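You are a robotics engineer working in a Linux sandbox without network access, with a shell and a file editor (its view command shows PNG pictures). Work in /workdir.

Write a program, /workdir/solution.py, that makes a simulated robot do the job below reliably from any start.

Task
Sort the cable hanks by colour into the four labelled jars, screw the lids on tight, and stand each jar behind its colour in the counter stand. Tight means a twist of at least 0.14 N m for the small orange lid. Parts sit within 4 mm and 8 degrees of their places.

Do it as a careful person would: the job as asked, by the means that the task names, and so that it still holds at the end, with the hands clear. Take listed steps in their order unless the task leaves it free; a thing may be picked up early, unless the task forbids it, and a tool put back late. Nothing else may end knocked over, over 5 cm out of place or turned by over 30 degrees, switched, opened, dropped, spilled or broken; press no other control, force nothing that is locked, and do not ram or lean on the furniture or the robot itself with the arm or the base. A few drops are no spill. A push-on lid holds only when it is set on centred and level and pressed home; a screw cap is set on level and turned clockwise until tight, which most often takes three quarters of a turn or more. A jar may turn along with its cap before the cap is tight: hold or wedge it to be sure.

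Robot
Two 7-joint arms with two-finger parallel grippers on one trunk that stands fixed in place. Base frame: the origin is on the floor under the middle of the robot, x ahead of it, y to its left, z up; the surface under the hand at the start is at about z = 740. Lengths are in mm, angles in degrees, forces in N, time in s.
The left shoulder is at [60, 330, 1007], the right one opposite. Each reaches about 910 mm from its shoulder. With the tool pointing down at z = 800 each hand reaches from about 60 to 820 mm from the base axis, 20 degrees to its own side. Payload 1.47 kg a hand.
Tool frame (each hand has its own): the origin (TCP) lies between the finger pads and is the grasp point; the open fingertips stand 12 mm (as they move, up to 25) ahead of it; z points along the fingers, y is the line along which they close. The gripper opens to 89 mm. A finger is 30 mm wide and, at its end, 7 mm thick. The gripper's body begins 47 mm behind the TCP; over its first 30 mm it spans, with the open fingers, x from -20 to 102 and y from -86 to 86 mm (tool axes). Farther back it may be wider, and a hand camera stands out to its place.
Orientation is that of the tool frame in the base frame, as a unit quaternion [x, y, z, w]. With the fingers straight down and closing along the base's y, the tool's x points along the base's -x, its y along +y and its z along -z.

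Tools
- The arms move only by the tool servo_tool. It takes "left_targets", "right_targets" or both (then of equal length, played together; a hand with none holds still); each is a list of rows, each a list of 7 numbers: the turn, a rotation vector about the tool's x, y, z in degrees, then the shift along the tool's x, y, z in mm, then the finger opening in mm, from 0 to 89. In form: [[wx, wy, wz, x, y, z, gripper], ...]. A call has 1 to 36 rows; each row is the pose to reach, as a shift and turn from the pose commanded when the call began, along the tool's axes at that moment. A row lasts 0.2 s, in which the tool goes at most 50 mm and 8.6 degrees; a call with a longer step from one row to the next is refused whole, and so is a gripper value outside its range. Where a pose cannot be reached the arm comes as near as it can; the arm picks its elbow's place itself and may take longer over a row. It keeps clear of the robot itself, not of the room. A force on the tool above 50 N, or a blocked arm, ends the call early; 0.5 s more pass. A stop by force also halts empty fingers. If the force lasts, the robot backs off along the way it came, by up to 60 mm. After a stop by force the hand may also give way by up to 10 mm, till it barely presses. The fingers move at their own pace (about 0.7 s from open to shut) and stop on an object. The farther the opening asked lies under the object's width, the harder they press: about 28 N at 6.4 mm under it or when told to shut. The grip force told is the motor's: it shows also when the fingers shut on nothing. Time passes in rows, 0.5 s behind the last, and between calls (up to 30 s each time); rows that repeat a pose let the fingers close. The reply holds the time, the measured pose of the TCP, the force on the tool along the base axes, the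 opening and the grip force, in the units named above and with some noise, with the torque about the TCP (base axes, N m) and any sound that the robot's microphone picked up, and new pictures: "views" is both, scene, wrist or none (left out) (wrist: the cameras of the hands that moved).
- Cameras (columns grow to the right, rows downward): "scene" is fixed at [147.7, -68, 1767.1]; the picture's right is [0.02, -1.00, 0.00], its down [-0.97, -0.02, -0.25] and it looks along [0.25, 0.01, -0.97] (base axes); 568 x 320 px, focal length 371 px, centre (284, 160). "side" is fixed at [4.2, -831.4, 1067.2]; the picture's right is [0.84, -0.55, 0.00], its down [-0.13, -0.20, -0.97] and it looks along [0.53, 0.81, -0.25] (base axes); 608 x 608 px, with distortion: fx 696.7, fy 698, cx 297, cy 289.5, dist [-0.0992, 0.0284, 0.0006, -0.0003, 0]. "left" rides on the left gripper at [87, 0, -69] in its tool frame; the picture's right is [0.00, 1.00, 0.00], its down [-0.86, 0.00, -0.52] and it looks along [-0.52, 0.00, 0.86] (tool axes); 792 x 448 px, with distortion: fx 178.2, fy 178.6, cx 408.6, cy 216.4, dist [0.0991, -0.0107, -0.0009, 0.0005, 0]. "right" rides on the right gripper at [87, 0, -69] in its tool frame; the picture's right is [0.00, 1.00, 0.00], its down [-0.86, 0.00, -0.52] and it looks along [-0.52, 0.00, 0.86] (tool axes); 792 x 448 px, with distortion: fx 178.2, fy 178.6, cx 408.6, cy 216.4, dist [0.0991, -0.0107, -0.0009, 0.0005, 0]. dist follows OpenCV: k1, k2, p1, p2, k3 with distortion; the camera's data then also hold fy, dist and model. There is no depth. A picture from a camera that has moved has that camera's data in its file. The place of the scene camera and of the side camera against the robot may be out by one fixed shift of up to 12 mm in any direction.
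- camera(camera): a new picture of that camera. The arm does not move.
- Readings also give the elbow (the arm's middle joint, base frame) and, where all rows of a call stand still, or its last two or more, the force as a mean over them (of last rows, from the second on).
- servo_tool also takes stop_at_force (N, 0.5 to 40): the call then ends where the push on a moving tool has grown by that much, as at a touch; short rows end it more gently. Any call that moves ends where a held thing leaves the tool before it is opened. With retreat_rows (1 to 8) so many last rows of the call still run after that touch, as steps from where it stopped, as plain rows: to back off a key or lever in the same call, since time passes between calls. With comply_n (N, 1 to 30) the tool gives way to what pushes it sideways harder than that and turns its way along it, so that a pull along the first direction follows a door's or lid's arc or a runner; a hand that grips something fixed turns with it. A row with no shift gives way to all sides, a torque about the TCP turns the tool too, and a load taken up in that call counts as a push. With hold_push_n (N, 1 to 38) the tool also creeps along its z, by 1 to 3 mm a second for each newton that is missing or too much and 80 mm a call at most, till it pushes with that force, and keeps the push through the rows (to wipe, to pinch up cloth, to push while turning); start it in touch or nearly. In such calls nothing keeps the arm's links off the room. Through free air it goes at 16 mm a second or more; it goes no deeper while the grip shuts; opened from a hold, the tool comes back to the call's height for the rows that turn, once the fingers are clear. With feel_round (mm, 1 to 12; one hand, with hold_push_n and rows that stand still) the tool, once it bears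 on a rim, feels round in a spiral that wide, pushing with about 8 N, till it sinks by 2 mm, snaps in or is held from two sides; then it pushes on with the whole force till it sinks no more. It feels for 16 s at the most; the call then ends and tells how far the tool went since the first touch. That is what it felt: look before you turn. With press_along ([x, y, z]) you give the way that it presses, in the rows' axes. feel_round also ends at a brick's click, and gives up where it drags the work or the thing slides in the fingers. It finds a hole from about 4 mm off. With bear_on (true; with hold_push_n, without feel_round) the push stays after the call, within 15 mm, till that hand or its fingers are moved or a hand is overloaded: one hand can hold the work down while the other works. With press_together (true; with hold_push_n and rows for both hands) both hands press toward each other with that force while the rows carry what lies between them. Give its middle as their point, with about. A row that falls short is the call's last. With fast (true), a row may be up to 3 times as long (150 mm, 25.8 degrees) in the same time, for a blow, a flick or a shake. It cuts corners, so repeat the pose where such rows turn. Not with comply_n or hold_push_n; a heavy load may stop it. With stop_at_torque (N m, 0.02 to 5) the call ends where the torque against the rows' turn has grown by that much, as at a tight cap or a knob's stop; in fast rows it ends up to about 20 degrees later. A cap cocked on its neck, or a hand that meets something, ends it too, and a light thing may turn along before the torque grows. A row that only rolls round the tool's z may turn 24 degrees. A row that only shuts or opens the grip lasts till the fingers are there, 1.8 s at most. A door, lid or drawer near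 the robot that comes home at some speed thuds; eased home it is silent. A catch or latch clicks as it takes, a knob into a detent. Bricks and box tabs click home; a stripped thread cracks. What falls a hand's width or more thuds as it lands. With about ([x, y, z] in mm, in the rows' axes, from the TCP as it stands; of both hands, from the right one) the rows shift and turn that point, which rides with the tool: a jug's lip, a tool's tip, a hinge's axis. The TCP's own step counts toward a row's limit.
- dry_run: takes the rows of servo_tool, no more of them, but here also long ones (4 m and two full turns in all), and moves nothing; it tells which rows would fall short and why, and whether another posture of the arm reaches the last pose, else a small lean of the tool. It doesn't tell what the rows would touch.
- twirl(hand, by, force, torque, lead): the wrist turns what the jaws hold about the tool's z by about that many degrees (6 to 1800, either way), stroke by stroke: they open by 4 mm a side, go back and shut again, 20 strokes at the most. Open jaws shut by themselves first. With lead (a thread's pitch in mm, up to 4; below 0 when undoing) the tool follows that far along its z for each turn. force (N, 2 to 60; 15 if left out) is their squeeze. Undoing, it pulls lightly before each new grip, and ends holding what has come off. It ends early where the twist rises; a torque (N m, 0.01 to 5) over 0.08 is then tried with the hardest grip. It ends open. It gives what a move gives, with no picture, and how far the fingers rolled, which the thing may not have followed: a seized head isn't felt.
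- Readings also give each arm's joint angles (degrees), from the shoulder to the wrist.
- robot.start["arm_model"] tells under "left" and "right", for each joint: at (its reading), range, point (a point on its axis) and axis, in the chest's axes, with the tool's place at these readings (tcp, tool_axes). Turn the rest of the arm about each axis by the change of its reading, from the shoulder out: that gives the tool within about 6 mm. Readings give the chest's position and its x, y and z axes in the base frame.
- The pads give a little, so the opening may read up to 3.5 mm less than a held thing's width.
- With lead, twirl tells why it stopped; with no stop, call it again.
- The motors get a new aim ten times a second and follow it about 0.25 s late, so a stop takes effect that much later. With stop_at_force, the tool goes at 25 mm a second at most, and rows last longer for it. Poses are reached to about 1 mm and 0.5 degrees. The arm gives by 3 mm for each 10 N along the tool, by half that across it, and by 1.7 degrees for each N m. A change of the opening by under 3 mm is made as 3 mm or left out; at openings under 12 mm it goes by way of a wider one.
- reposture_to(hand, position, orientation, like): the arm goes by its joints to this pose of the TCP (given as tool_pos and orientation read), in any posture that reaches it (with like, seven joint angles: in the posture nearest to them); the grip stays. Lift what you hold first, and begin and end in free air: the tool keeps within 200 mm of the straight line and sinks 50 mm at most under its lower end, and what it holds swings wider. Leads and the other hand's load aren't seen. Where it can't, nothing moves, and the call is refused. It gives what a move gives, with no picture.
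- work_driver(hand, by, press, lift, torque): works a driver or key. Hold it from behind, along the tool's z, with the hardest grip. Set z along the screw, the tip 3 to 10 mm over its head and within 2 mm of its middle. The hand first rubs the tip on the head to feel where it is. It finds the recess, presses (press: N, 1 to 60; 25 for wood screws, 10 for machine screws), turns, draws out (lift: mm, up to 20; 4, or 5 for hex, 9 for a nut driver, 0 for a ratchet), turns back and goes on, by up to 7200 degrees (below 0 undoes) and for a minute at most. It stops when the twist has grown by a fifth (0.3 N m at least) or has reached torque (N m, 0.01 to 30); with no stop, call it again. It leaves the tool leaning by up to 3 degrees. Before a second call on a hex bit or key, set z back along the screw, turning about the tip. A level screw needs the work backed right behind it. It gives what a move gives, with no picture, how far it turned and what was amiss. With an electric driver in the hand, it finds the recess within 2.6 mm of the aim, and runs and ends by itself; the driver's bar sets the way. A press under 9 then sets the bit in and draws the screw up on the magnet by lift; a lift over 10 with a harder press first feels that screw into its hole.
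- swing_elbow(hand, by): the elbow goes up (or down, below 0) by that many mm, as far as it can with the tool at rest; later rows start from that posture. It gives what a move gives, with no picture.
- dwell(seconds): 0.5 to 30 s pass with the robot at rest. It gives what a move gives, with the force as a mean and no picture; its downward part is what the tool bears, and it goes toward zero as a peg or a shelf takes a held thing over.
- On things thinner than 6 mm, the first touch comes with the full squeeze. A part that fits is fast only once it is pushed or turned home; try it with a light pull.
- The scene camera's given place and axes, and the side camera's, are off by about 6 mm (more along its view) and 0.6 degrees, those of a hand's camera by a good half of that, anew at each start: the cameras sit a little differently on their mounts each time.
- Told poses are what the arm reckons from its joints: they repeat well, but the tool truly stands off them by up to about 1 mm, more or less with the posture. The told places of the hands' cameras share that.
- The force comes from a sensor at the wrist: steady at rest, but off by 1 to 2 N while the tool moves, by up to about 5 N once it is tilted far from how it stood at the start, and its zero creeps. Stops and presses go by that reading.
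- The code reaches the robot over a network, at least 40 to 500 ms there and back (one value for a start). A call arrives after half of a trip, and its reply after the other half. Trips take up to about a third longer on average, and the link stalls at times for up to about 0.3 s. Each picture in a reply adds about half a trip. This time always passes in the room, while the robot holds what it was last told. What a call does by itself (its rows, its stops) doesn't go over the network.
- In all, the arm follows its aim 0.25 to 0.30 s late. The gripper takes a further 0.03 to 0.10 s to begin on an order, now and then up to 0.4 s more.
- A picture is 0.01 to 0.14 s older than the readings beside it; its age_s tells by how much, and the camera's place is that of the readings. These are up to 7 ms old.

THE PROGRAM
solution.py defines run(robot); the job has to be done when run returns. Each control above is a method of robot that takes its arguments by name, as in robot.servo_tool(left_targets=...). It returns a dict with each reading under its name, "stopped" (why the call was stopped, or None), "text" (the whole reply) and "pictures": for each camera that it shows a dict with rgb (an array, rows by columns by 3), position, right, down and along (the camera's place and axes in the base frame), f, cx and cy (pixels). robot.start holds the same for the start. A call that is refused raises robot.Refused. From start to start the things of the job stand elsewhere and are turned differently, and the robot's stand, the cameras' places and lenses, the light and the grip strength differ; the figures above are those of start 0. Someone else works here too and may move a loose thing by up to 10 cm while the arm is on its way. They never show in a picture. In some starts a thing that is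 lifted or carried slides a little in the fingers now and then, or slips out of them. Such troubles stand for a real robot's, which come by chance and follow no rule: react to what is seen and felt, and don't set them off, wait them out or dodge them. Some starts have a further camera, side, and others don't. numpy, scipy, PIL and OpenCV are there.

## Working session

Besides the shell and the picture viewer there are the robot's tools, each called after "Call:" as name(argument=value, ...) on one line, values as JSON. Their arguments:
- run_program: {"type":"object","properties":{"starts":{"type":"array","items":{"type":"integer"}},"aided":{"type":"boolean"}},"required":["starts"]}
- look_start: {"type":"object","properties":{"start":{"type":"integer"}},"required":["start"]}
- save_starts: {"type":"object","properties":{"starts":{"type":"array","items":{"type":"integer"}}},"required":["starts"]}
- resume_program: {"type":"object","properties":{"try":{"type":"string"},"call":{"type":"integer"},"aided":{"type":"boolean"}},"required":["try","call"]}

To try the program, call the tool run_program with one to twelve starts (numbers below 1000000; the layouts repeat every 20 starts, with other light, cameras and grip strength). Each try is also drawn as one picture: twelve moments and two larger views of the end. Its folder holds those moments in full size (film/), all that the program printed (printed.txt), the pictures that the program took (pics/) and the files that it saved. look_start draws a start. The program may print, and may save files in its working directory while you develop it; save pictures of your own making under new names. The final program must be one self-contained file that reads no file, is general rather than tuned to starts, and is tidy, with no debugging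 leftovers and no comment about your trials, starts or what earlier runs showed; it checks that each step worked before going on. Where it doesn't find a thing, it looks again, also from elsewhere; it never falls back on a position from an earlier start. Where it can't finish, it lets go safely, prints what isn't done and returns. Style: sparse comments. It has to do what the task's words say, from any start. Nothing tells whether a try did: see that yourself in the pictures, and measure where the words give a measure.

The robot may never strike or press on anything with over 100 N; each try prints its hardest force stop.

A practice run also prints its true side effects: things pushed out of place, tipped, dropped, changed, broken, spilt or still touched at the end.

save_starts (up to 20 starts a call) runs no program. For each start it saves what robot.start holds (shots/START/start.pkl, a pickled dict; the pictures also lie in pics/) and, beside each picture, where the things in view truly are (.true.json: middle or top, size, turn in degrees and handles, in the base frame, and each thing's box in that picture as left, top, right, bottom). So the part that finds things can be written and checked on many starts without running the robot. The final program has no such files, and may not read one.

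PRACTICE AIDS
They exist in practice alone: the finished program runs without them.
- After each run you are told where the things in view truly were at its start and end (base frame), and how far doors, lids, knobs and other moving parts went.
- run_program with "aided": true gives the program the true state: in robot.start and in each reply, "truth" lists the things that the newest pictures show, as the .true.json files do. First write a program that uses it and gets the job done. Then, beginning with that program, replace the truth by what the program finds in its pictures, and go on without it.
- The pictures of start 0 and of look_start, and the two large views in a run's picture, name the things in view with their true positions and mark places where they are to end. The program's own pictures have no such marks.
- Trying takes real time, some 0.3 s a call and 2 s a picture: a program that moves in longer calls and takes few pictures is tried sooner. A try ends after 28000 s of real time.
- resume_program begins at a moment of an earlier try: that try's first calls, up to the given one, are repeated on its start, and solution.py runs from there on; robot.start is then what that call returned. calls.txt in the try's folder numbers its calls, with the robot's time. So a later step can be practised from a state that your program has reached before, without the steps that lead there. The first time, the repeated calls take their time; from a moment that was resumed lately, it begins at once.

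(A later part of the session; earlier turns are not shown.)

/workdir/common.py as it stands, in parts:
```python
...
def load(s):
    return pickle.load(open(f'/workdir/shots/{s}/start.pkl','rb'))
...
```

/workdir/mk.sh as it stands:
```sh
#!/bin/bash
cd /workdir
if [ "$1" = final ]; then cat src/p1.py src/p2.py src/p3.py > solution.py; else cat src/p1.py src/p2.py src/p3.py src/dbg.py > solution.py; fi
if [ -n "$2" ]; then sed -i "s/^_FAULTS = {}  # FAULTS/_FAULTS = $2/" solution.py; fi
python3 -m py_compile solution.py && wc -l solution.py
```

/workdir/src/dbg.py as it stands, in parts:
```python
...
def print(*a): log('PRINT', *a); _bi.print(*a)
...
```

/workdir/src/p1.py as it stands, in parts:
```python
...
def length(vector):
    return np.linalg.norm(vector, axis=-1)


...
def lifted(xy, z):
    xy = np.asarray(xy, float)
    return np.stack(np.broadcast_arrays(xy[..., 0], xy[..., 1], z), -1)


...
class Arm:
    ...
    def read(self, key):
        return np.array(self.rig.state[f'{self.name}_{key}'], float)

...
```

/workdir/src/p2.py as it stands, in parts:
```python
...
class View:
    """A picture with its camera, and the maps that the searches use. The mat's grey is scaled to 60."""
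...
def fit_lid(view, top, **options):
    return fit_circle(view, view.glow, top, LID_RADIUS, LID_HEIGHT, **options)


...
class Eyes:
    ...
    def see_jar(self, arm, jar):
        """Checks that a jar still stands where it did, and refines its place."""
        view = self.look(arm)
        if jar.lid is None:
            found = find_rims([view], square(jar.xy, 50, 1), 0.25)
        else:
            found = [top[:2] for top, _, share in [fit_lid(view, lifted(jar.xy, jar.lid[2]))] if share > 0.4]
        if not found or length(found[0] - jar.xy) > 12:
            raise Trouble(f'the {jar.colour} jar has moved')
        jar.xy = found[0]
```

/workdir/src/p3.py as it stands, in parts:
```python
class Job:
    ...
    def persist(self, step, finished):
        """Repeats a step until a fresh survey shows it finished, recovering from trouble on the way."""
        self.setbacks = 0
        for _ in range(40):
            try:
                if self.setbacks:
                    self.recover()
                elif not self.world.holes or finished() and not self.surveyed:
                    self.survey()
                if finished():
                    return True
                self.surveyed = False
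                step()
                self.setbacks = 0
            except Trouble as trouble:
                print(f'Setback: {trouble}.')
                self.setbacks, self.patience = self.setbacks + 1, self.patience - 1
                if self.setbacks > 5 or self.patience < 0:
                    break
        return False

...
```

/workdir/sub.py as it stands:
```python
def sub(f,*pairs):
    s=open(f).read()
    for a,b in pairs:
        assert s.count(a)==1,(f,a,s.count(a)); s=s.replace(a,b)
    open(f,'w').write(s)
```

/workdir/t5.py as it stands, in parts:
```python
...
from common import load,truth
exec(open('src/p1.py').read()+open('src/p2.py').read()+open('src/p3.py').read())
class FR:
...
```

View /workdir/v/s1.png

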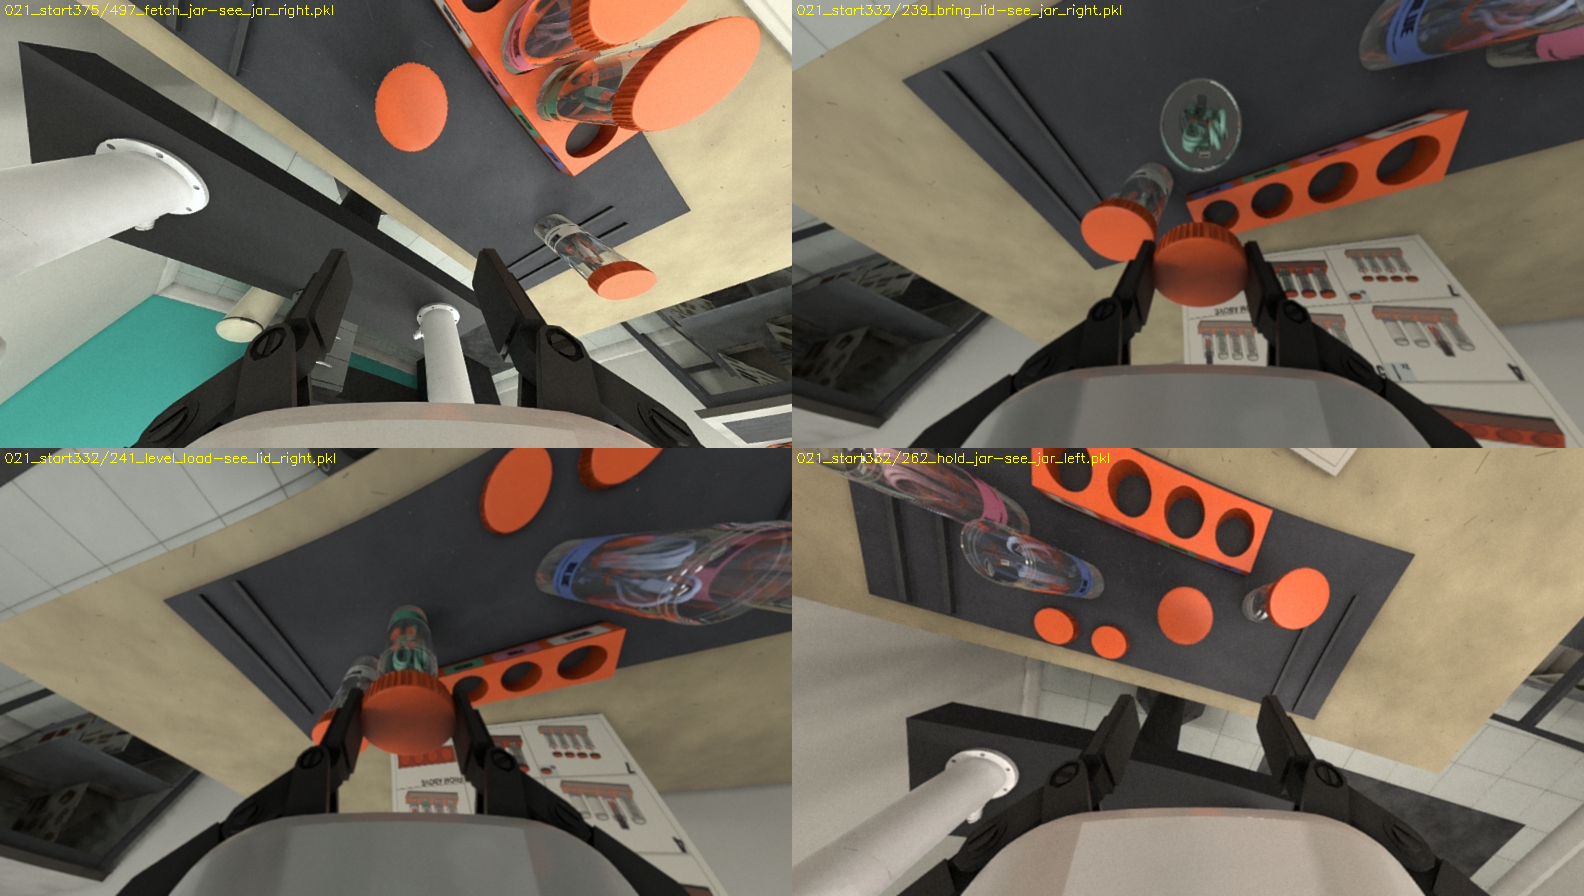

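```bash
cd /workdir && cat > k30.py <<'E'
import sys,pickle,glob,numpy as np
src=open('src/p1.py').read()+open('src/p2.py').read()
exec(src)
d=pickle.load(open(glob.glob('runs/021_start375/497_*.pkl')[0],'rb'))
v=View(d['pic'],d['mount'],d['grey'])
print(d['mount'])
for t in d['truth']:
    if 'lid' in t['name']: print(t['centre'])
for z in (888,891,894,897):
    for sp in ((0.01,0.01),(4,0.01),(4,2)):
        print(z,sp,fit_lid(v,np.array([417.5,83.0,z]),spread=sp))
E
python3 k30.py
```

```text
[-1.52813731 -1.03493929 10.36941611 -0.25368669  0.05132513  0.12144986]
[549.0, 24.0, 891.0]
[418.0, 84.0, 883.0]
[547.0, -53.0, 891.0]
[442.0, -265.0, 883.0]
888 (0.01, 0.01) (array([418.47281502,  84.30879331, 888.00003474]), array([6.87318589e-09, 3.76162903e-08, 1.00000000e+00]), np.float64(1.0))
888 (4, 0.01) (array([418.50306646,  84.32182012, 888.60236088]), array([-5.54595386e-09,  1.38911224e-08,  1.00000000e+00]), np.float64(1.0))
888 (4, 2) (array([418.50155533,  84.32302563, 888.60190223]), array([-1.90198011e-04,  5.35130952e-04,  9.99999839e-01]), np.float64(1.0))
891 (0.01, 0.01) (array([418.52826197,  84.36046529, 890.9998833 ]), array([-4.26469265e-08, -8.63590145e-08,  1.00000000e+00]), np.float64(1.0))
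891 (4, 0.01) (array([418.51890508,  84.31380583, 888.82599151]), array([-8.98944348e-09,  2.23053229e-09,  1.00000000e+00]), np.float64(1.0))
891 (4, 2) (array([418.51674772,  84.32603617, 888.86010033]), array([-4.95175595e-04,  3.92642859e-05,  9.99999877e-01]), np.float64(1.0))
894 (0.01, 0.01) (array([417.84650475,  83.95824132, 893.99998002]), array([-3.55957053e-09, -1.46483531e-08,  1.00000000e+00]), np.float64(0.375))
894 (4, 0.01) (array([418.51724118,  84.33588557, 889.06323711]), array([-1.57552991e-08, -1.13134750e-08,  1.00000000e+00]), np.float64(1.0))
894 (4, 2) (array([418.49928191,  84.34064534, 889.08651633]), array([-6.96125132e-04, -4.81587540e-04,  9.99999642e-01]), np.float64(1.0))
897 (0.01, 0.01) (array([417.1778699 ,  83.85232655, 896.999992  ]), array([ 8.64801037e-09, -7.05661101e-09,  1.00000000e+00]), np.float64(0.3194444444444444))
897 (4, 0.01) (array([418.51384203,  84.34203835, 889.31562888]), array([-2.08663971e-08, -2.71144911e-08,  1.00000000e+00]), np.float64(1.0))
897 (4, 2) (array([418.5095183 ,  84.3300252 , 889.37129265]), array([-9.34417976e-04, -1.10136806e-03,  9.99998957e-01]), np.float64(1.0))
```

```bash
cd /workdir && cp -r src src_v4 && python3 - <<'E'
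from sub import sub
sub('src/p2.py',("""            found = [top[:2] for top, _, share in [fit_lid(view, lifted(jar.xy, jar.lid[2]))] if share > 0.4]
""","""            top, _, share = fit_lid(view, lifted(jar.xy, jar.lid[2]), spread=(4, 2))
            found = [top[:2]] if share > 0.4 else []
"""))
sub('src/p3.py',("""    except Trouble as trouble:
        print(f'Stopped: {trouble}.')
""","""    except Exception as error:
        print(f'Stopped: {error}.')
"""))
E
cat > k31.py <<'E'
import sys,pickle,glob,numpy as np
exec(open('src/p1.py').read()+open('src/p2.py').read())
E0=[];E1=[];S=[]
rng=np.random.default_rng(0)
for f in sorted(glob.glob('runs/02[01]_start*/*[rh][_l][dj]*-see_jar_*.pkl')+glob.glob('runs/02[01]_start*/*hold_jar-see_jar_*.pkl')+glob.glob('runs/02[01]_start*/*fetch_jar-see_jar_*.pkl')):
    if 'hold_jar' not in f and 'fetch_jar' not in f: continue
    d=pickle.load(open(f,'rb')); v=View(d['pic'],d['mount'],d['grey'])
    lids=[np.array(t['centre']) for t in d['truth'] if 'lid' in t['name'] and t['centre'][2]>870]
    if not lids: continue
    l=min(lids,key=lambda l:length(l[:2]-v.position[:2]))
    if length(l[:2]-v.position[:2])>40: continue
    top=l+(0,0,8)+rng.uniform(-3,3,3)
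    a=fit_lid(v,top); b=fit_lid(v,top,spread=(4,2))
    E0.append(length(a[0][:2]-l[:2])); E1.append(length(b[0][:2]-l[:2])); S.append((a[2],b[2]))
print(len(E0),np.percentile(E0,[50,90,100]),np.percentile(E1,[50,90,100]),np.sort(S,0)[:5])
E
python3 k31.py
```

```text
294 [0.90142973 1.75380063 3.08182912] [0.87234741 1.68484133 3.14827397] [[0.41666667 0.77777778]
 [0.43055556 0.80555556]
 [0.47222222 0.80555556]
 [0.48611111 0.80555556]
 [0.52777778 0.83333333]]
```

```bash
cd /workdir && ./mk.sh final && awk 'length>120{print FILENAME": "FNR}' solution.py; python3 - <<'E'
import ast,re,collections
s=open('solution.py').read(); t=ast.parse(s)
names=collections.Counter(re.findall(r'[A-Za-z_][A-Za-z_0-9]*',s))
for n in ast.walk(t):
    if isinstance(n,(ast.FunctionDef,ast.ClassDef)) and names[n.name]<2: print('unused def',n.name)
    if isinstance(n,ast.Name) and isinstance(n.ctx,ast.Store) and names[n.id]<2: print('unused name',n.id,n.lineno)
    if isinstance(n,ast.Attribute) and isinstance(n.ctx,ast.Store) and names[n.attr]<2: print('unused attr',n.attr,n.lineno)
    if isinstance(n,ast.alias) and names[(n.asname or n.name)]<2: print('unused import',n.name)
for f in ast.walk(t):
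    if isinstance(f,ast.FunctionDef):
        st={n.id for n in ast.walk(f) if isinstance(n,ast.Name) and isinstance(n.ctx,ast.Store)}|{a.arg for a in f.args.args}
        ld={n.id for n in ast.walk(f) if isinstance(n,ast.Name) and isinstance(n.ctx,ast.Load)}
        u=st-ld-{'_','self'}
        if u: print(f.name,u)
E
cat t6.py | head -80
```

```text
1428 solution.py
"""offline planning with disturbances"""
from t5 import *
import t5
def free(w,xy,r,but):
    o=w.offset(xy)
    return -295<o[0]<60 and abs(o[1])<500 and w.clearance(lifted(xy,MAT)[None],w.posts(but))[0]>r+3
def move(w,g,xy,r,lo=30,hi=100):
    while 1:
        p=xy+g.uniform(lo,hi)*unit(g.uniform(0,360))
        if free(w,p,r,xy): return p
for seed in range(int(sys.argv[1]),int(sys.argv[2])):
    g=np.random.default_rng(seed); n=int(g.integers(20)); t5.EV=EV=[]; j=make(n); w=j.world; kind=sys.argv[3][seed%len(sys.argv[3])]
    if kind=='l':
        l=w.lids[g.integers(4)]; l[:2]=move(w,g,l[:2],29.5); note=w.offset(l)
    if kind=='j':
        a=w.jars[COLOURS[g.integers(4)]]; a.xy=move(w,g,a.xy,29.5); note=w.offset(a.xy)
    if kind=='h':
        h=w.hanks[g.integers(8)]
        while 1:
            p=w.at((g.uniform(-280,40),g.uniform(-420,420))); hd=g.uniform(0,180)
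            if all(free(w,p+s*unit(hd),12,h.xy) for s in (-44,-22,0,22,44)): break
        h.xy,h.heading=p,hd; note=np.r_[w.offset(p),hd]
    UP.clear()
    if kind in 'du':
        k=[int(g.integers(4))]; note=np.zeros(2); oc=j.cap_jar
        def cap():
            if k[0]==0:
                l=w.lids[0]; l[:2]=move(w,g,l[:2],29.5,0,450); note[:]=w.offset(l)
                if kind=='u': UP.append(l[:2].copy())
            k[0]-=1; oc()
        j.cap_jar=cap
    import io,contextlib; out=io.StringIO(); t0=time.time()
    with contextlib.redirect_stdout(out): j.run(); j.report()
    o=out.getvalue(); bad='Not done' in o
    print('FAIL' if bad else 'ok',seed,n,kind,note.round(),round(j.rig.t),round(time.time()-t0),o.count('Setback'),*([sorted(set(l for l in o.split('\n') if 'Setb' in l)),*EV] if bad else [e for e in EV if e[:3] in ('FLI','LAY','SHI','PUT')]),flush=True)
```

Call:
run_program(starts=[500,501,502,503,504,505,506,507,508,509,510,511])

```text
start 500: the program ran to its end; ended at 1071 s after 554 calls; force stops 0; side effects: none; picture: runs/022_start500/film.png
truly, at the start (base frame, mm): white labelled jar middle [473.0, -260.0, 818.0], turned -90.0 degrees; white cable hank middle [444.0, 255.0, 762.0], turned 94.0 degrees; white cable hank middle [506.0, -385.0, 762.0], turned 94.0 degrees; pink labelled jar middle [473.0, 130.0, 818.0], turned -65.0 degrees; pink cable hank middle [320.0, 255.0, 762.0], turned 94.0 degrees; pink cable hank middle [382.0, -385.0, 762.0], turned 94.0 degrees; green labelled jar middle [418.0, -165.0, 818.0], turned -40.0 degrees; green cable hank middle [506.0, 255.0, 762.0], turned 94.0 degrees; green cable hank middle [320.0, -385.0, 762.0], turned 94.0 degrees; blue labelled jar middle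 [418.0, 35.0, 818.0], turned -15.0 degrees; blue cable hank middle [382.0, 255.0, 762.0], turned 94.0 degrees; blue cable hank middle [444.0, -385.0, 762.0], turned 94.0 degrees; small orange lid middle [328.0, 70.0, 756.0], turned 90.0 degrees; small orange lid middle [328.0, -20.0, 756.0], turned 120.0 degrees; small orange lid middle [316.0, -126.0, 756.0], turned 83.0 degrees; small orange lid middle [328.0, -200.0, 756.0], turned 180.0 degrees
truly, at the end (base frame, mm): white labelled jar middle [547.0, 49.0, 826.0], turned -107.0 degrees; white cable hank middle [538.0, 57.0, 816.0], turned -74.0 degrees; white cable hank middle [552.0, 44.0, 816.0], turned -99.0 degrees; pink labelled jar middle [548.0, -27.0, 826.0], turned -34.0 degrees; pink cable hank middle [539.0, -28.0, 815.0], turned 28.0 degrees; pink cable hank middle [552.0, -20.0, 817.0], turned 11.0 degrees; green labelled jar middle [547.0, -104.0, 826.0], turned -66.0 degrees; green cable hank middle [537.0, -101.0, 816.0], turned -49.0 degrees; green cable hank middle [555.0, -107.0, 817.0], turned -65.0 degrees; blue labelled jar middle [547.0, -178.0, 826.0], turned 43.0 degrees; blue cable hank middle [535.0, -177.0, 816.0], turned -174.0 degrees; blue cable hank middle [555.0, -178.0, 817.0], turned -8.0 degrees; small orange lid middle [547.0, -178.0, 891.0], turned 66.0 degrees; small orange lid middle [548.0, -27.0, 891.0], turned 126.0 degrees; small orange lid middle [547.0, -104.0, 891.0], turned -29.0 degrees; small orange lid middle [547.0, 49.0, 891.0], turned 124.0 degrees

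start 501: the program ran to its end; ended at 1077 s after 561 calls; force stops 0; side effects: none; picture: runs/022_start501/film.png
truly, at the start (base frame, mm): white labelled jar middle [410.0, -324.0, 818.0], turned 170.0 degrees; white cable hank middle [394.0, 205.0, 762.0], turned 94.0 degrees; white cable hank middle [456.0, -435.0, 762.0], turned 94.0 degrees; pink labelled jar middle [423.0, 80.0, 818.0], turned -65.0 degrees; pink cable hank middle [270.0, 205.0, 762.0], turned 94.0 degrees; pink cable hank middle [332.0, -435.0, 762.0], turned 94.0 degrees; green labelled jar middle [371.0, -226.0, 818.0], turned 131.0 degrees; green cable hank middle [456.0, 205.0, 762.0], turned 94.0 degrees; green cable hank middle [270.0, -435.0, 762.0], turned 94.0 degrees; blue labelled jar middle [368.0, -15.0, 818.0], turned -15.0 degrees; blue cable hank middle [332.0, 205.0, 762.0], turned 94.0 degrees; blue cable hank middle [394.0, -435.0, 762.0], turned 94.0 degrees; small orange lid middle [278.0, 20.0, 756.0], turned 90.0 degrees; small orange lid middle [278.0, -70.0, 756.0], turned 120.0 degrees; small orange lid middle [278.0, -160.0, 756.0], turned 150.0 degrees; small orange lid middle [278.0, -250.0, 756.0], turned -180.0 degrees
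truly, at the end (base frame, mm): white labelled jar middle [497.0, 0.0, 826.0], turned -141.0 degrees; white cable hank middle [492.0, 7.0, 815.0], turned -53.0 degrees; white cable hank middle [507.0, -1.0, 817.0], turned -62.0 degrees; pink labelled jar middle [499.0, -77.0, 826.0], turned -65.0 degrees; pink cable hank middle [489.0, -72.0, 815.0], turned -37.0 degrees; pink cable hank middle [504.0, -75.0, 817.0], turned 4.0 degrees; green labelled jar middle [498.0, -152.0, 826.0], turned 120.0 degrees; green cable hank middle [494.0, -142.0, 815.0], turned -71.0 degrees; green cable hank middle [501.0, -156.0, 816.0], turned -113.0 degrees; blue labelled jar middle [499.0, -228.0, 826.0], turned 44.0 degrees; blue cable hank middle [487.0, -226.0, 816.0], turned -174.0 degrees; blue cable hank middle [506.0, -225.0, 814.0], turned -9.0 degrees; small orange lid middle [499.0, -228.0, 891.0], turned 63.0 degrees; small orange lid middle [499.0, -77.0, 891.0], turned 37.0 degrees; small orange lid middle [498.0, -152.0, 891.0], turned 34.0 degrees; small orange lid middle [497.0, 0.0, 891.0], turned 121.0 degrees

start 502: the program ran to its end; ended at 963 s after 549 calls; force stops 0; side effects: none; picture: runs/022_start502/film.png
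truly, at the start (base frame, mm): white labelled jar middle [523.0, -110.0, 818.0], turned -90.0 degrees; white cable hank middle [494.0, 405.0, 762.0], turned 94.0 degrees; white cable hank middle [556.0, -235.0, 762.0], turned 94.0 degrees; pink labelled jar middle [523.0, 280.0, 818.0], turned -65.0 degrees; pink cable hank middle [370.0, 405.0, 762.0], turned 94.0 degrees; pink cable hank middle [432.0, -235.0, 762.0], turned 94.0 degrees; green labelled jar middle [468.0, -15.0, 818.0], turned -40.0 degrees; green cable hank middle [556.0, 405.0, 762.0], turned 94.0 degrees; green cable hank middle [370.0, -235.0, 762.0], turned 94.0 degrees; blue labelled jar middle [468.0, 185.0, 818.0], turned -15.0 degrees; blue cable hank middle [432.0, 405.0, 762.0], turned 94.0 degrees; blue cable hank middle [494.0, -235.0, 762.0], turned 94.0 degrees; small orange lid middle [369.0, 231.0, 756.0], turned 165.0 degrees; small orange lid middle [378.0, 130.0, 756.0], turned 120.0 degrees; small orange lid middle [378.0, 40.0, 756.0], turned 150.0 degrees; small orange lid middle [378.0, -50.0, 756.0], turned 180.0 degrees
truly, at the end (base frame, mm): white labelled jar middle [599.0, 198.0, 826.0], turned -143.0 degrees; white cable hank middle [605.0, 208.0, 816.0], turned -110.0 degrees; white cable hank middle [601.0, 193.0, 816.0], turned -143.0 degrees; pink labelled jar middle [598.0, 122.0, 826.0], turned -30.0 degrees; pink cable hank middle [605.0, 121.0, 815.0], turned 60.0 degrees; pink cable hank middle [589.0, 115.0, 816.0], turned 44.0 degrees; green labelled jar middle [600.0, 47.0, 826.0], turned -11.0 degrees; green cable hank middle [593.0, 58.0, 816.0], turned 131.0 degrees; green cable hank middle [603.0, 47.0, 816.0], turned 123.0 degrees; blue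 labelled jar middle [599.0, -28.0, 826.0], turned 13.0 degrees; blue cable hank middle [605.0, -25.0, 815.0], turned 103.0 degrees; blue cable hank middle [587.0, -26.0, 816.0], turned 10.0 degrees; small orange lid middle [599.0, -28.0, 891.0], turned 51.0 degrees; small orange lid middle [598.0, 122.0, 891.0], turned 127.0 degrees; small orange lid middle [599.0, 198.0, 891.0], turned -52.0 degrees; small orange lid middle [600.0, 47.0, 891.0], turned 125.0 degrees

start 503: the program ran to its end; ended at 1034 s after 554 calls; force stops 0; side effects: none; picture: runs/022_start503/film.png
truly, at the start (base frame, mm): white labelled jar middle [423.0, -160.0, 818.0], turned -90.0 degrees; white cable hank middle [394.0, 355.0, 762.0], turned 94.0 degrees; white cable hank middle [456.0, -285.0, 762.0], turned 94.0 degrees; pink labelled jar middle [423.0, 230.0, 818.0], turned -65.0 degrees; pink cable hank middle [270.0, 355.0, 762.0], turned 94.0 degrees; pink cable hank middle [332.0, -285.0, 762.0], turned 94.0 degrees; green labelled jar middle [368.0, -65.0, 818.0], turned -40.0 degrees; green cable hank middle [456.0, 355.0, 762.0], turned 94.0 degrees; green cable hank middle [270.0, -285.0, 762.0], turned 94.0 degrees; blue labelled jar middle [375.0, 127.0, 818.0], turned -61.0 degrees; blue cable hank middle [332.0, 355.0, 762.0], turned 94.0 degrees; blue cable hank middle [394.0, -285.0, 762.0], turned 94.0 degrees; small orange lid middle [278.0, 170.0, 756.0], turned 90.0 degrees; small orange lid middle [278.0, 80.0, 756.0], turned 120.0 degrees; small orange lid middle [278.0, -10.0, 756.0], turned 150.0 degrees; small orange lid middle [278.0, -100.0, 756.0], turned -180.0 degrees
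truly, at the end (base frame, mm): white labelled jar middle [497.0, 150.0, 826.0], turned -90.0 degrees; white cable hank middle [489.0, 147.0, 815.0], turned 17.0 degrees; white cable hank middle [500.0, 159.0, 817.0], turned 67.0 degrees; pink labelled jar middle [499.0, 74.0, 826.0], turned -95.0 degrees; pink cable hank middle [508.0, 79.0, 815.0], turned -151.0 degrees; pink cable hank middle [498.0, 67.0, 816.0], turned -102.0 degrees; green labelled jar middle [498.0, -2.0, 826.0], turned -68.0 degrees; green cable hank middle [505.0, 7.0, 816.0], turned -166.0 degrees; green cable hank middle [494.0, -4.0, 816.0], turned 78.0 degrees; blue labelled jar middle [498.0, -78.0, 826.0], turned -1.0 degrees; blue cable hank middle [511.0, -75.0, 816.0], turned 27.0 degrees; blue cable hank middle [500.0, -86.0, 816.0], turned -154.0 degrees; small orange lid middle [498.0, -78.0, 891.0], turned 60.0 degrees; small orange lid middle [499.0, 74.0, 891.0], turned 65.0 degrees; small orange lid middle [498.0, -2.0, 891.0], turned 37.0 degrees; small orange lid middle [497.0, 150.0, 891.0], turned 95.0 degrees

start 504: the program ran to its end; ended at 1058 s after 604 calls; force stops 0; side effects: none; picture: runs/022_start504/film.png
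truly, at the start (base frame, mm): white labelled jar middle [423.0, -110.0, 818.0], turned -90.0 degrees; white cable hank middle [394.0, 405.0, 762.0], turned 94.0 degrees; white cable hank middle [456.0, -235.0, 762.0], turned 94.0 degrees; pink labelled jar middle [434.0, 292.0, 818.0], turned -74.0 degrees; pink cable hank middle [270.0, 405.0, 762.0], turned 94.0 degrees; pink cable hank middle [332.0, -235.0, 762.0], turned 94.0 degrees; green labelled jar middle [368.0, -15.0, 818.0], turned -40.0 degrees; green cable hank middle [456.0, 405.0, 762.0], turned 94.0 degrees; green cable hank middle [270.0, -235.0, 762.0], turned 94.0 degrees; blue labelled jar middle [368.0, 185.0, 818.0], turned -15.0 degrees; blue cable hank middle [332.0, 405.0, 762.0], turned 94.0 degrees; blue cable hank middle [394.0, -235.0, 762.0], turned 94.0 degrees; small orange lid middle [278.0, 220.0, 756.0], turned 90.0 degrees; small orange lid middle [278.0, 130.0, 756.0], turned 120.0 degrees; small orange lid middle [278.0, 40.0, 756.0], turned 150.0 degrees; small orange lid middle [278.0, -50.0, 756.0], turned 180.0 degrees
truly, at the end (base frame, mm): white labelled jar middle [499.0, 198.0, 826.0], turned -151.0 degrees; white cable hank middle [501.0, 204.0, 816.0], turned -158.0 degrees; white cable hank middle [485.0, 199.0, 816.0], turned 24.0 degrees; pink labelled jar middle [499.0, 123.0, 826.0], turned -165.0 degrees; pink cable hank middle [504.0, 132.0, 816.0], turned -151.0 degrees; pink cable hank middle [496.0, 119.0, 815.0], turned -99.0 degrees; green labelled jar middle [499.0, 47.0, 826.0], turned -63.0 degrees; green cable hank middle [492.0, 56.0, 816.0], turned -82.0 degrees; green cable hank middle [501.0, 43.0, 815.0], turned -175.0 degrees; blue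 labelled jar middle [499.0, -30.0, 826.0], turned -17.0 degrees; blue cable hank middle [487.0, -29.0, 817.0], turned -2.0 degrees; blue cable hank middle [507.0, -23.0, 814.0], turned -1.0 degrees; small orange lid middle [499.0, -30.0, 891.0], turned -23.0 degrees; small orange lid middle [499.0, 123.0, 891.0], turned -55.0 degrees; small orange lid middle [499.0, 47.0, 891.0], turned 65.0 degrees; small orange lid middle [499.0, 198.0, 891.0], turned 41.0 degrees
Setback: the right hand met something on its way down.

start 505: the program ran to its end; ended at 1152 s after 534 calls; force stops 0; side effects: none; picture: runs/022_start505/film.png
truly, at the start (base frame, mm): white labelled jar middle [523.0, -210.0, 818.0], turned -90.0 degrees; white cable hank middle [494.0, 305.0, 762.0], turned 94.0 degrees; white cable hank middle [556.0, -335.0, 762.0], turned 94.0 degrees; pink labelled jar middle [523.0, 180.0, 818.0], turned -65.0 degrees; pink cable hank middle [370.0, 305.0, 762.0], turned 94.0 degrees; pink cable hank middle [432.0, -335.0, 762.0], turned 94.0 degrees; green labelled jar middle [486.0, -115.0, 818.0], turned 88.0 degrees; green cable hank middle [556.0, 305.0, 762.0], turned 94.0 degrees; green cable hank middle [370.0, -335.0, 762.0], turned 94.0 degrees; blue labelled jar middle [468.0, 85.0, 818.0], turned -15.0 degrees; blue cable hank middle [432.0, 305.0, 762.0], turned 94.0 degrees; blue cable hank middle [494.0, -335.0, 762.0], turned 94.0 degrees; small orange lid middle [378.0, 120.0, 756.0], turned 90.0 degrees; small orange lid middle [378.0, 30.0, 756.0], turned 120.0 degrees; small orange lid middle [378.0, -60.0, 756.0], turned 150.0 degrees; small orange lid middle [378.0, -150.0, 756.0], turned -180.0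 degrees
truly, at the end (base frame, mm): white labelled jar middle [597.0, 100.0, 826.0], turned -83.0 degrees; white cable hank middle [603.0, 95.0, 816.0], turned 57.0 degrees; white cable hank middle [595.0, 109.0, 815.0], turned -51.0 degrees; pink labelled jar middle [599.0, 22.0, 826.0], turned -95.0 degrees; pink cable hank middle [607.0, 26.0, 814.0], turned -14.0 degrees; pink cable hank middle [590.0, 24.0, 815.0], turned 14.0 degrees; green labelled jar middle [598.0, -53.0, 826.0], turned 58.0 degrees; green cable hank middle [602.0, -41.0, 816.0], turned 77.0 degrees; green cable hank middle [600.0, -57.0, 815.0], turned -106.0 degrees; blue labelled jar middle [598.0, -128.0, 826.0], turned 14.0 degrees; blue cable hank middle [600.0, -140.0, 816.0], turned 68.0 degrees; blue cable hank middle [595.0, -120.0, 815.0], turned -39.0 degrees; small orange lid middle [598.0, -128.0, 891.0], turned 37.0 degrees; small orange lid middle [599.0, 22.0, 891.0], turned 64.0 degrees; small orange lid middle [598.0, -53.0, 891.0], turned 38.0 degrees; small orange lid middle [597.0, 100.0, 891.0], turned 128.0 degrees
Setback: the lid is not where it was.

start 506: the program ran to its end; ended at 1012 s after 558 calls; force stops 0; side effects: none; picture: runs/022_start506/film.png
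truly, at the start (base frame, mm): white labelled jar middle [537.0, -175.0, 818.0], turned 77.0 degrees; white cable hank middle [494.0, 355.0, 762.0], turned 94.0 degrees; white cable hank middle [556.0, -285.0, 762.0], turned 94.0 degrees; pink labelled jar middle [523.0, 230.0, 818.0], turned -65.0 degrees; pink cable hank middle [370.0, 355.0, 762.0], turned 94.0 degrees; pink cable hank middle [432.0, -285.0, 762.0], turned 94.0 degrees; green labelled jar middle [468.0, -65.0, 818.0], turned -40.0 degrees; green cable hank middle [556.0, 355.0, 762.0], turned 94.0 degrees; green cable hank middle [370.0, -285.0, 762.0], turned 94.0 degrees; blue labelled jar middle [471.0, 148.0, 818.0], turned 86.0 degrees; blue cable hank middle [432.0, 355.0, 762.0], turned 94.0 degrees; blue cable hank middle [494.0, -285.0, 762.0], turned 94.0 degrees; small orange lid middle [378.0, 170.0, 756.0], turned 90.0 degrees; small orange lid middle [378.0, 80.0, 756.0], turned 120.0 degrees; small orange lid middle [378.0, -10.0, 756.0], turned 150.0 degrees; small orange lid middle [378.0, -100.0, 756.0], turned 180.0 degrees
truly, at the end (base frame, mm): white labelled jar middle [598.0, 148.0, 826.0], turned 139.0 degrees; white cable hank middle [591.0, 157.0, 815.0], turned -46.0 degrees; white cable hank middle [601.0, 147.0, 817.0], turned -12.0 degrees; pink labelled jar middle [599.0, 72.0, 826.0], turned -95.0 degrees; pink cable hank middle [605.0, 75.0, 816.0], turned 100.0 degrees; pink cable hank middle [586.0, 73.0, 816.0], turned 4.0 degrees; green labelled jar middle [599.0, -3.0, 826.0], turned -40.0 degrees; green cable hank middle [602.0, 11.0, 816.0], turned 85.0 degrees; green cable hank middle [601.0, -3.0, 816.0], turned 88.0 degrees; blue labelled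 jar middle [598.0, -80.0, 826.0], turned 95.0 degrees; blue cable hank middle [604.0, -75.0, 816.0], turned 111.0 degrees; blue cable hank middle [587.0, -78.0, 816.0], turned 13.0 degrees; small orange lid middle [599.0, 72.0, 891.0], turned -85.0 degrees; small orange lid middle [598.0, -80.0, 891.0], turned 65.0 degrees; small orange lid middle [598.0, 148.0, 891.0], turned 65.0 degrees; small orange lid middle [599.0, -3.0, 891.0], turned 103.0 degrees
Setback: the lid is not where it was.

start 507: the program ran to its end; ended at 1014 s after 544 calls; force stops 0; side effects: none; picture: runs/022_start507/film.png
truly, at the start (base frame, mm): white labelled jar middle [574.0, -319.0, 818.0], turned -90.0 degrees; white cable hank middle [544.0, 205.0, 762.0], turned 94.0 degrees; white cable hank middle [606.0, -435.0, 762.0], turned 94.0 degrees; pink labelled jar middle [573.0, 80.0, 818.0], turned -65.0 degrees; pink cable hank middle [420.0, 205.0, 762.0], turned 94.0 degrees; pink cable hank middle [482.0, -435.0, 762.0], turned 94.0 degrees; green labelled jar middle [524.0, -229.0, 818.0], turned 81.0 degrees; green cable hank middle [606.0, 205.0, 762.0], turned 94.0 degrees; green cable hank middle [420.0, -435.0, 762.0], turned 94.0 degrees; blue labelled jar middle [518.0, -15.0, 818.0], turned -15.0 degrees; blue cable hank middle [482.0, 205.0, 762.0], turned 94.0 degrees; blue cable hank middle [544.0, -435.0, 762.0], turned 94.0 degrees; small orange lid middle [428.0, 20.0, 756.0], turned 90.0 degrees; small orange lid middle [428.0, -70.0, 756.0], turned 120.0 degrees; small orange lid middle [428.0, -160.0, 756.0], turned 150.0 degrees; small orange lid middle [428.0, -250.0, 756.0], turned 180.0 degrees
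truly, at the end (base frame, mm): white labelled jar middle [647.0, -1.0, 826.0], turned -84.0 degrees; white cable hank middle [645.0, 8.0, 815.0], turned -77.0 degrees; white cable hank middle [655.0, -5.0, 816.0], turned -80.0 degrees; pink labelled jar middle [649.0, -76.0, 826.0], turned -90.0 degrees; pink cable hank middle [639.0, -72.0, 815.0], turned -20.0 degrees; pink cable hank middle [656.0, -73.0, 816.0], turned -27.0 degrees; green labelled jar middle [648.0, -153.0, 826.0], turned 52.0 degrees; green cable hank middle [649.0, -142.0, 816.0], turned -83.0 degrees; green cable hank middle [655.0, -156.0, 817.0], turned -92.0 degrees; blue labelled jar middle [648.0, -229.0, 826.0], turned -21.0 degrees; blue cable hank middle [640.0, -227.0, 816.0], turned 134.0 degrees; blue cable hank middle [658.0, -231.0, 817.0], turned -48.0 degrees; small orange lid middle [649.0, -76.0, 891.0], turned -24.0 degrees; small orange lid middle [648.0, -229.0, 891.0], turned 64.0 degrees; small orange lid middle [648.0, -153.0, 891.0], turned 36.0 degrees; small orange lid middle [647.0, -1.0, 891.0], turned 100.0 degrees

start 508: the program ran to its end; ended at 1193 s after 575 calls; force stops 0; side effects: none; picture: runs/022_start508/film.png
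truly, at the start (base frame, mm): white labelled jar middle [458.0, -146.0, 818.0], turned 87.0 degrees; white cable hank middle [444.0, 355.0, 762.0], turned 94.0 degrees; white cable hank middle [506.0, -285.0, 762.0], turned 94.0 degrees; pink labelled jar middle [473.0, 230.0, 818.0], turned -65.0 degrees; pink cable hank middle [320.0, 355.0, 762.0], turned 94.0 degrees; pink cable hank middle [382.0, -285.0, 762.0], turned 94.0 degrees; green labelled jar middle [418.0, -65.0, 818.0], turned -40.0 degrees; green cable hank middle [506.0, 355.0, 762.0], turned 94.0 degrees; green cable hank middle [320.0, -285.0, 762.0], turned 94.0 degrees; blue labelled jar middle [427.0, 126.0, 818.0], turned 164.0 degrees; blue cable hank middle [382.0, 355.0, 762.0], turned 94.0 degrees; blue cable hank middle [444.0, -285.0, 762.0], turned 94.0 degrees; small orange lid middle [328.0, 170.0, 756.0], turned 90.0 degrees; small orange lid middle [328.0, 80.0, 756.0], turned 120.0 degrees; small orange lid middle [328.0, -10.0, 756.0], turned 150.0 degrees; small orange lid middle [328.0, -100.0, 756.0], turned -180.0 degrees
truly, at the end (base frame, mm): white labelled jar middle [547.0, 149.0, 826.0], turned 15.0 degrees; white cable hank middle [537.0, 158.0, 816.0], turned -37.0 degrees; white cable hank middle [550.0, 148.0, 814.0], turned -43.0 degrees; pink labelled jar middle [549.0, 73.0, 826.0], turned -93.0 degrees; pink cable hank middle [542.0, 68.0, 816.0], turned -3.0 degrees; pink cable hank middle [557.0, 74.0, 817.0], turned 5.0 degrees; green labelled jar middle [547.0, -2.0, 826.0], turned -69.0 degrees; green cable hank middle [551.0, 12.0, 816.0], turned 95.0 degrees; green cable hank middle [554.0, -3.0, 815.0], turned -83.0 degrees; blue labelled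 jar middle [548.0, -78.0, 826.0], turned -137.0 degrees; blue cable hank middle [556.0, -82.0, 816.0], turned 99.0 degrees; blue cable hank middle [537.0, -76.0, 816.0], turned 12.0 degrees; small orange lid middle [548.0, -78.0, 891.0], turned 61.0 degrees; small orange lid middle [549.0, 73.0, 891.0], turned 66.0 degrees; small orange lid middle [547.0, -2.0, 891.0], turned 36.0 degrees; small orange lid middle [547.0, 149.0, 891.0], turned 37.0 degrees

start 509: the program ran to its end; ended at 1099 s after 517 calls; force stops 0; side effects: none; picture: runs/022_start509/film.png
truly, at the start (base frame, mm): white labelled jar middle [573.0, -310.0, 818.0], turned -90.0 degrees; white cable hank middle [544.0, 205.0, 762.0], turned 94.0 degrees; white cable hank middle [606.0, -435.0, 762.0], turned 94.0 degrees; pink labelled jar middle [560.0, 85.0, 818.0], turned 75.0 degrees; pink cable hank middle [420.0, 205.0, 762.0], turned 94.0 degrees; pink cable hank middle [482.0, -435.0, 762.0], turned 94.0 degrees; green labelled jar middle [518.0, -215.0, 818.0], turned -40.0 degrees; green cable hank middle [606.0, 205.0, 762.0], turned 94.0 degrees; green cable hank middle [420.0, -435.0, 762.0], turned 94.0 degrees; blue labelled jar middle [518.0, -15.0, 818.0], turned -15.0 degrees; blue cable hank middle [482.0, 205.0, 762.0], turned 94.0 degrees; blue cable hank middle [544.0, -435.0, 762.0], turned 94.0 degrees; small orange lid middle [428.0, 20.0, 756.0], turned 90.0 degrees; small orange lid middle [428.0, -70.0, 756.0], turned 120.0 degrees; small orange lid middle [428.0, -160.0, 756.0], turned 150.0 degrees; small orange lid middle [428.0, -250.0, 756.0], turned -180.0 degrees
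truly, at the end (base frame, mm): white labelled jar middle [648.0, 1.0, 826.0], turned -120.0 degrees; white cable hank middle [640.0, 6.0, 815.0], turned -30.0 degrees; white cable hank middle [654.0, 3.0, 814.0], turned 176.0 degrees; pink labelled jar middle [649.0, -78.0, 826.0], turned 75.0 degrees; pink cable hank middle [648.0, -88.0, 816.0], turned 49.0 degrees; pink cable hank middle [641.0, -68.0, 816.0], turned -35.0 degrees; green labelled jar middle [649.0, -153.0, 826.0], turned -70.0 degrees; green cable hank middle [647.0, -164.0, 816.0], turned -113.0 degrees; green cable hank middle [650.0, -143.0, 816.0], turned -79.0 degrees; blue labelled jar middle [648.0, -229.0, 826.0], turned 30.0 degrees; blue cable hank middle [640.0, -218.0, 816.0], turned 146.0 degrees; blue cable hank middle [653.0, -227.0, 815.0], turned -37.0 degrees; small orange lid middle [649.0, -78.0, 891.0], turned 7.0 degrees; small orange lid middle [648.0, -228.0, 891.0], turned 99.0 degrees; small orange lid middle [649.0, -153.0, 891.0], turned 33.0 degrees; small orange lid middle [648.0, 1.0, 891.0], turned 33.0 degrees

start 510: the program ran to its end; ended at 1236 s after 547 calls; force stops 0; side effects: none; picture: runs/022_start510/film.png
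truly, at the start (base frame, mm): white labelled jar middle [591.0, -266.0, 818.0], turned 100.0 degrees; white cable hank middle [544.0, 255.0, 762.0], turned 94.0 degrees; white cable hank middle [606.0, -385.0, 762.0], turned 94.0 degrees; pink labelled jar middle [573.0, 130.0, 818.0], turned -65.0 degrees; pink cable hank middle [420.0, 255.0, 762.0], turned 94.0 degrees; pink cable hank middle [482.0, -385.0, 762.0], turned 94.0 degrees; green labelled jar middle [518.0, -165.0, 818.0], turned -40.0 degrees; green cable hank middle [606.0, 255.0, 762.0], turned 94.0 degrees; green cable hank middle [420.0, -385.0, 762.0], turned 94.0 degrees; blue labelled jar middle [518.0, 35.0, 818.0], turned -15.0 degrees; blue cable hank middle [482.0, 255.0, 762.0], turned 94.0 degrees; blue cable hank middle [544.0, -385.0, 762.0], turned 94.0 degrees; small orange lid middle [431.0, 89.0, 756.0], turned 4.0 degrees; small orange lid middle [428.0, -20.0, 756.0], turned 120.0 degrees; small orange lid middle [428.0, -110.0, 756.0], turned 150.0 degrees; small orange lid middle [428.0, -200.0, 756.0], turned -180.0 degrees
truly, at the end (base frame, mm): white labelled jar middle [648.0, 49.0, 826.0], turned 97.0 degrees; white cable hank middle [658.0, 52.0, 816.0], turned -4.0 degrees; white cable hank middle [644.0, 50.0, 815.0], turned -120.0 degrees; pink labelled jar middle [648.0, -28.0, 826.0], turned -97.0 degrees; pink cable hank middle [640.0, -36.0, 815.0], turned 44.0 degrees; pink cable hank middle [647.0, -19.0, 815.0], turned -71.0 degrees; green labelled jar middle [647.0, -102.0, 826.0], turned -69.0 degrees; green cable hank middle [650.0, -91.0, 815.0], turned -103.0 degrees; green cable hank middle [645.0, -105.0, 816.0], turned -98.0 degrees; blue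 labelled jar middle [649.0, -179.0, 826.0], turned 14.0 degrees; blue cable hank middle [643.0, -188.0, 815.0], turned 61.0 degrees; blue cable hank middle [645.0, -174.0, 814.0], turned -77.0 degrees; small orange lid middle [648.0, -28.0, 891.0], turned -112.0 degrees; small orange lid middle [649.0, -179.0, 891.0], turned 65.0 degrees; small orange lid middle [647.0, -102.0, 891.0], turned 30.0 degrees; small orange lid middle [648.0, 49.0, 891.0], turned 6.0 degrees

start 511: the program ran to its end; ended at 1084 s after 539 calls; force stops 0; side effects: none; picture: runs/022_start511/film.png
truly, at the start (base frame, mm): white labelled jar middle [573.0, -310.0, 818.0], turned -90.0 degrees; white cable hank middle [544.0, 205.0, 762.0], turned 94.0 degrees; white cable hank middle [606.0, -435.0, 762.0], turned 94.0 degrees; pink labelled jar middle [573.0, 80.0, 818.0], turned -65.0 degrees; pink cable hank middle [420.0, 205.0, 762.0], turned 94.0 degrees; pink cable hank middle [482.0, -435.0, 762.0], turned 94.0 degrees; green labelled jar middle [518.0, -215.0, 818.0], turned -40.0 degrees; green cable hank middle [606.0, 205.0, 762.0], turned 94.0 degrees; green cable hank middle [420.0, -435.0, 762.0], turned 94.0 degrees; blue labelled jar middle [518.0, -15.0, 818.0], turned -15.0 degrees; blue cable hank middle [482.0, 205.0, 762.0], turned 94.0 degrees; blue cable hank middle [544.0, -435.0, 762.0], turned 94.0 degrees; small orange lid middle [428.0, 20.0, 756.0], turned 90.0 degrees; small orange lid middle [428.0, -70.0, 756.0], turned 120.0 degrees; small orange lid middle [428.0, -160.0, 756.0], turned 150.0 degrees; small orange lid middle [428.0, -250.0, 756.0], turned 180.0 degrees
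truly, at the end (base frame, mm): white labelled jar middle [648.0, -1.0, 826.0], turned -126.0 degrees; white cable hank middle [642.0, -8.0, 816.0], turned -2.0 degrees; white cable hank middle [656.0, 4.0, 815.0], turned -131.0 degrees; pink labelled jar middle [648.0, -76.0, 826.0], turned -85.0 degrees; pink cable hank middle [641.0, -71.0, 815.0], turned -33.0 degrees; pink cable hank middle [656.0, -75.0, 816.0], turned -49.0 degrees; green labelled jar middle [649.0, -154.0, 826.0], turned -65.0 degrees; green cable hank middle [653.0, -145.0, 815.0], turned -110.0 degrees; green cable hank middle [653.0, -160.0, 817.0], turned -70.0 degrees; blue labelled jar middle [648.0, -229.0, 826.0], turned 13.0 degrees; blue cable hank middle [654.0, -237.0, 816.0], turned 83.0 degrees; blue cable hank middle [635.0, -225.0, 816.0], turned 9.0 degrees; small orange lid middle [648.0, -229.0, 891.0], turned 36.0 degrees; small orange lid middle [648.0, -76.0, 891.0], turned 65.0 degrees; small orange lid middle [649.0, -154.0, 891.0], turned 35.0 degrees; small orange lid middle [648.0, -1.0, 891.0], turned 31.0 degrees
```

```bash
cd /workdir && cp solution.py final_022.py && ls runs/022_start504 runs/022_start504/film | head -40; ls start0/pics; cat start0/pics/000_scene.json | head -c 1500; ls shots/0 shots/0/pics; cat shots/0/pics/*scene.true.json | head -c 2500
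```

```text
runs/022_start504:
calls.txt
film
film.png
pics
printed.txt
solution.py

runs/022_start504/film:
00_0s.png
01_40s.png
02_92s.png
03_131s.png
04_187s.png
05_274s.png
06_345s.png
07_476s.png
08_657s.png
09_813s.png
10_951s.png
11_1058s.png
000_left.json
000_left.png
000_right.json
000_right.png
000_scene.json
000_scene.png
000_side.json
000_side.png
{"position": [147.7, -68.0, 1767.1], "right": [0.0212, -0.9998, 0.0], "down": [-0.967, -0.0205, -0.2539], "along": [0.2538, 0.0054, -0.9672], "f": 370.7, "cx": 284.0, "cy": 160.0, "age_s": 0.099}shots/0:
pics
start.pkl

shots/0/pics:
000_left.json
000_left.png
000_left.true.json
000_right.json
000_right.png
000_right.true.json
000_scene.json
000_scene.png
000_scene.true.json
000_side.json
000_side.png
000_side.true.json
{"time_s": 0.0, "things": [{"name": "white labelled jar", "centre": [473.0, -260.0, 818.0], "size": [55.0, 55.0, 140.0], "yaw": -90.0, "tilt": 0, "foot_top_z": [748.0, 888.0], "box": [345, 128, 374, 150]}, {"name": "white cable hank", "centre": [444.0, 255.0, 762.0], "size": [14.0, 28.0, 113.0], "yaw": 94.0, "tilt": 90, "foot_top_z": [755.0, 769.0], "box": [153, 143, 193, 152]}, {"name": "white cable hank", "centre": [506.0, -385.0, 762.0], "size": [14.0, 28.0, 113.0], "yaw": 94.0, "tilt": 90, "foot_top_z": [755.0, 769.0], "box": [385, 127, 415, 134]}, {"name": "pink labelled jar", "centre": [473.0, 130.0, 818.0], "size": [55.0, 55.0, 140.0], "yaw": -65.0, "tilt": 0, "foot_top_z": [748.0, 888.0], "box": [199, 117, 228, 148]}, {"name": "pink cable hank", "centre": [320.0, 255.0, 762.0], "size": [14.0, 28.0, 113.0], "yaw": 94.0, "tilt": 90, "foot_top_z": [755.0, 769.0], "box": [148, 186, 190, 196]}, {"name": "pink cable hank", "centre": [382.0, -385.0, 762.0], "size": [14.0, 28.0, 113.0], "yaw": 94.0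, "tilt": 90, "foot_top_z": [755.0, 769.0], "box": [381, 167, 422, 177]}, {"name": "green labelled jar", "centre": [418.0, -165.0, 818.0], "size": [55.0, 55.0, 140.0], "yaw": -40.0, "tilt": 0, "foot_top_z": [748.0, 888.0], "box": [312, 136, 338, 169]}, {"name": "green cable hank", "centre": [506.0, 255.0, 762.0], "size": [14.0, 28.0, 113.0], "yaw": 94.0, "tilt": 90, "foot_top_z": [755.0, 769.0], "box": [155, 123, 195, 131]}, {"name": "green cable hank", "centre": [320.0, -385.0, 762.0], "size": [14.0, 28.0, 113.0], "yaw": 94.0, "tilt": 90, "foot_top_z": [755.0, 769.0], "box": [382, 189, 424, 199]}, {"name": "blue labelled jar", "centre": [418.0, 35.0, 818.0], "size": [55.0, 55.0, 140.0], "yaw": -15.0, "tilt": 0, "foot_top_z": [748.0, 888.0], "box": [236, 134, 260, 168]}, {"name": "blue cable hank", "centre": [382.0, 255.0, 762.0], "size": [14.0, 28.0, 113.0], "yaw": 94.0, "tilt": 90, "foot_top_z": [755.0, 769.0], "box": [150, 164, 192, 174]}, {"name": "blue cable hank", "centre": [444.0, -385.0, 762.0], "size": [14.0, 28.0, 113.0], "yaw": 94.0, "tilt": 90, "foot_top_z": [755.0, 769.0], "box": [384, 146, 420, 155]}, {"name": "small orange lid", "centre": [328.0, 70.0, 756.0], "size": [59.0, 59.0, 16.0], "yaw": 90.0, "tilt": 0, "foot_top_z": [748.0, 764.0], "box": [226, 178, 248, 200]}, {"name": "small orange lid", "centre": [328.0, -20.0, 756.0], "size": [59.0, 59.0, 16.0], "yaw": 120.0, "tilt": 0, "foot_top_z": [748.0, 764.0], "box": [258, 179, 280, 201]}, {"name
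```

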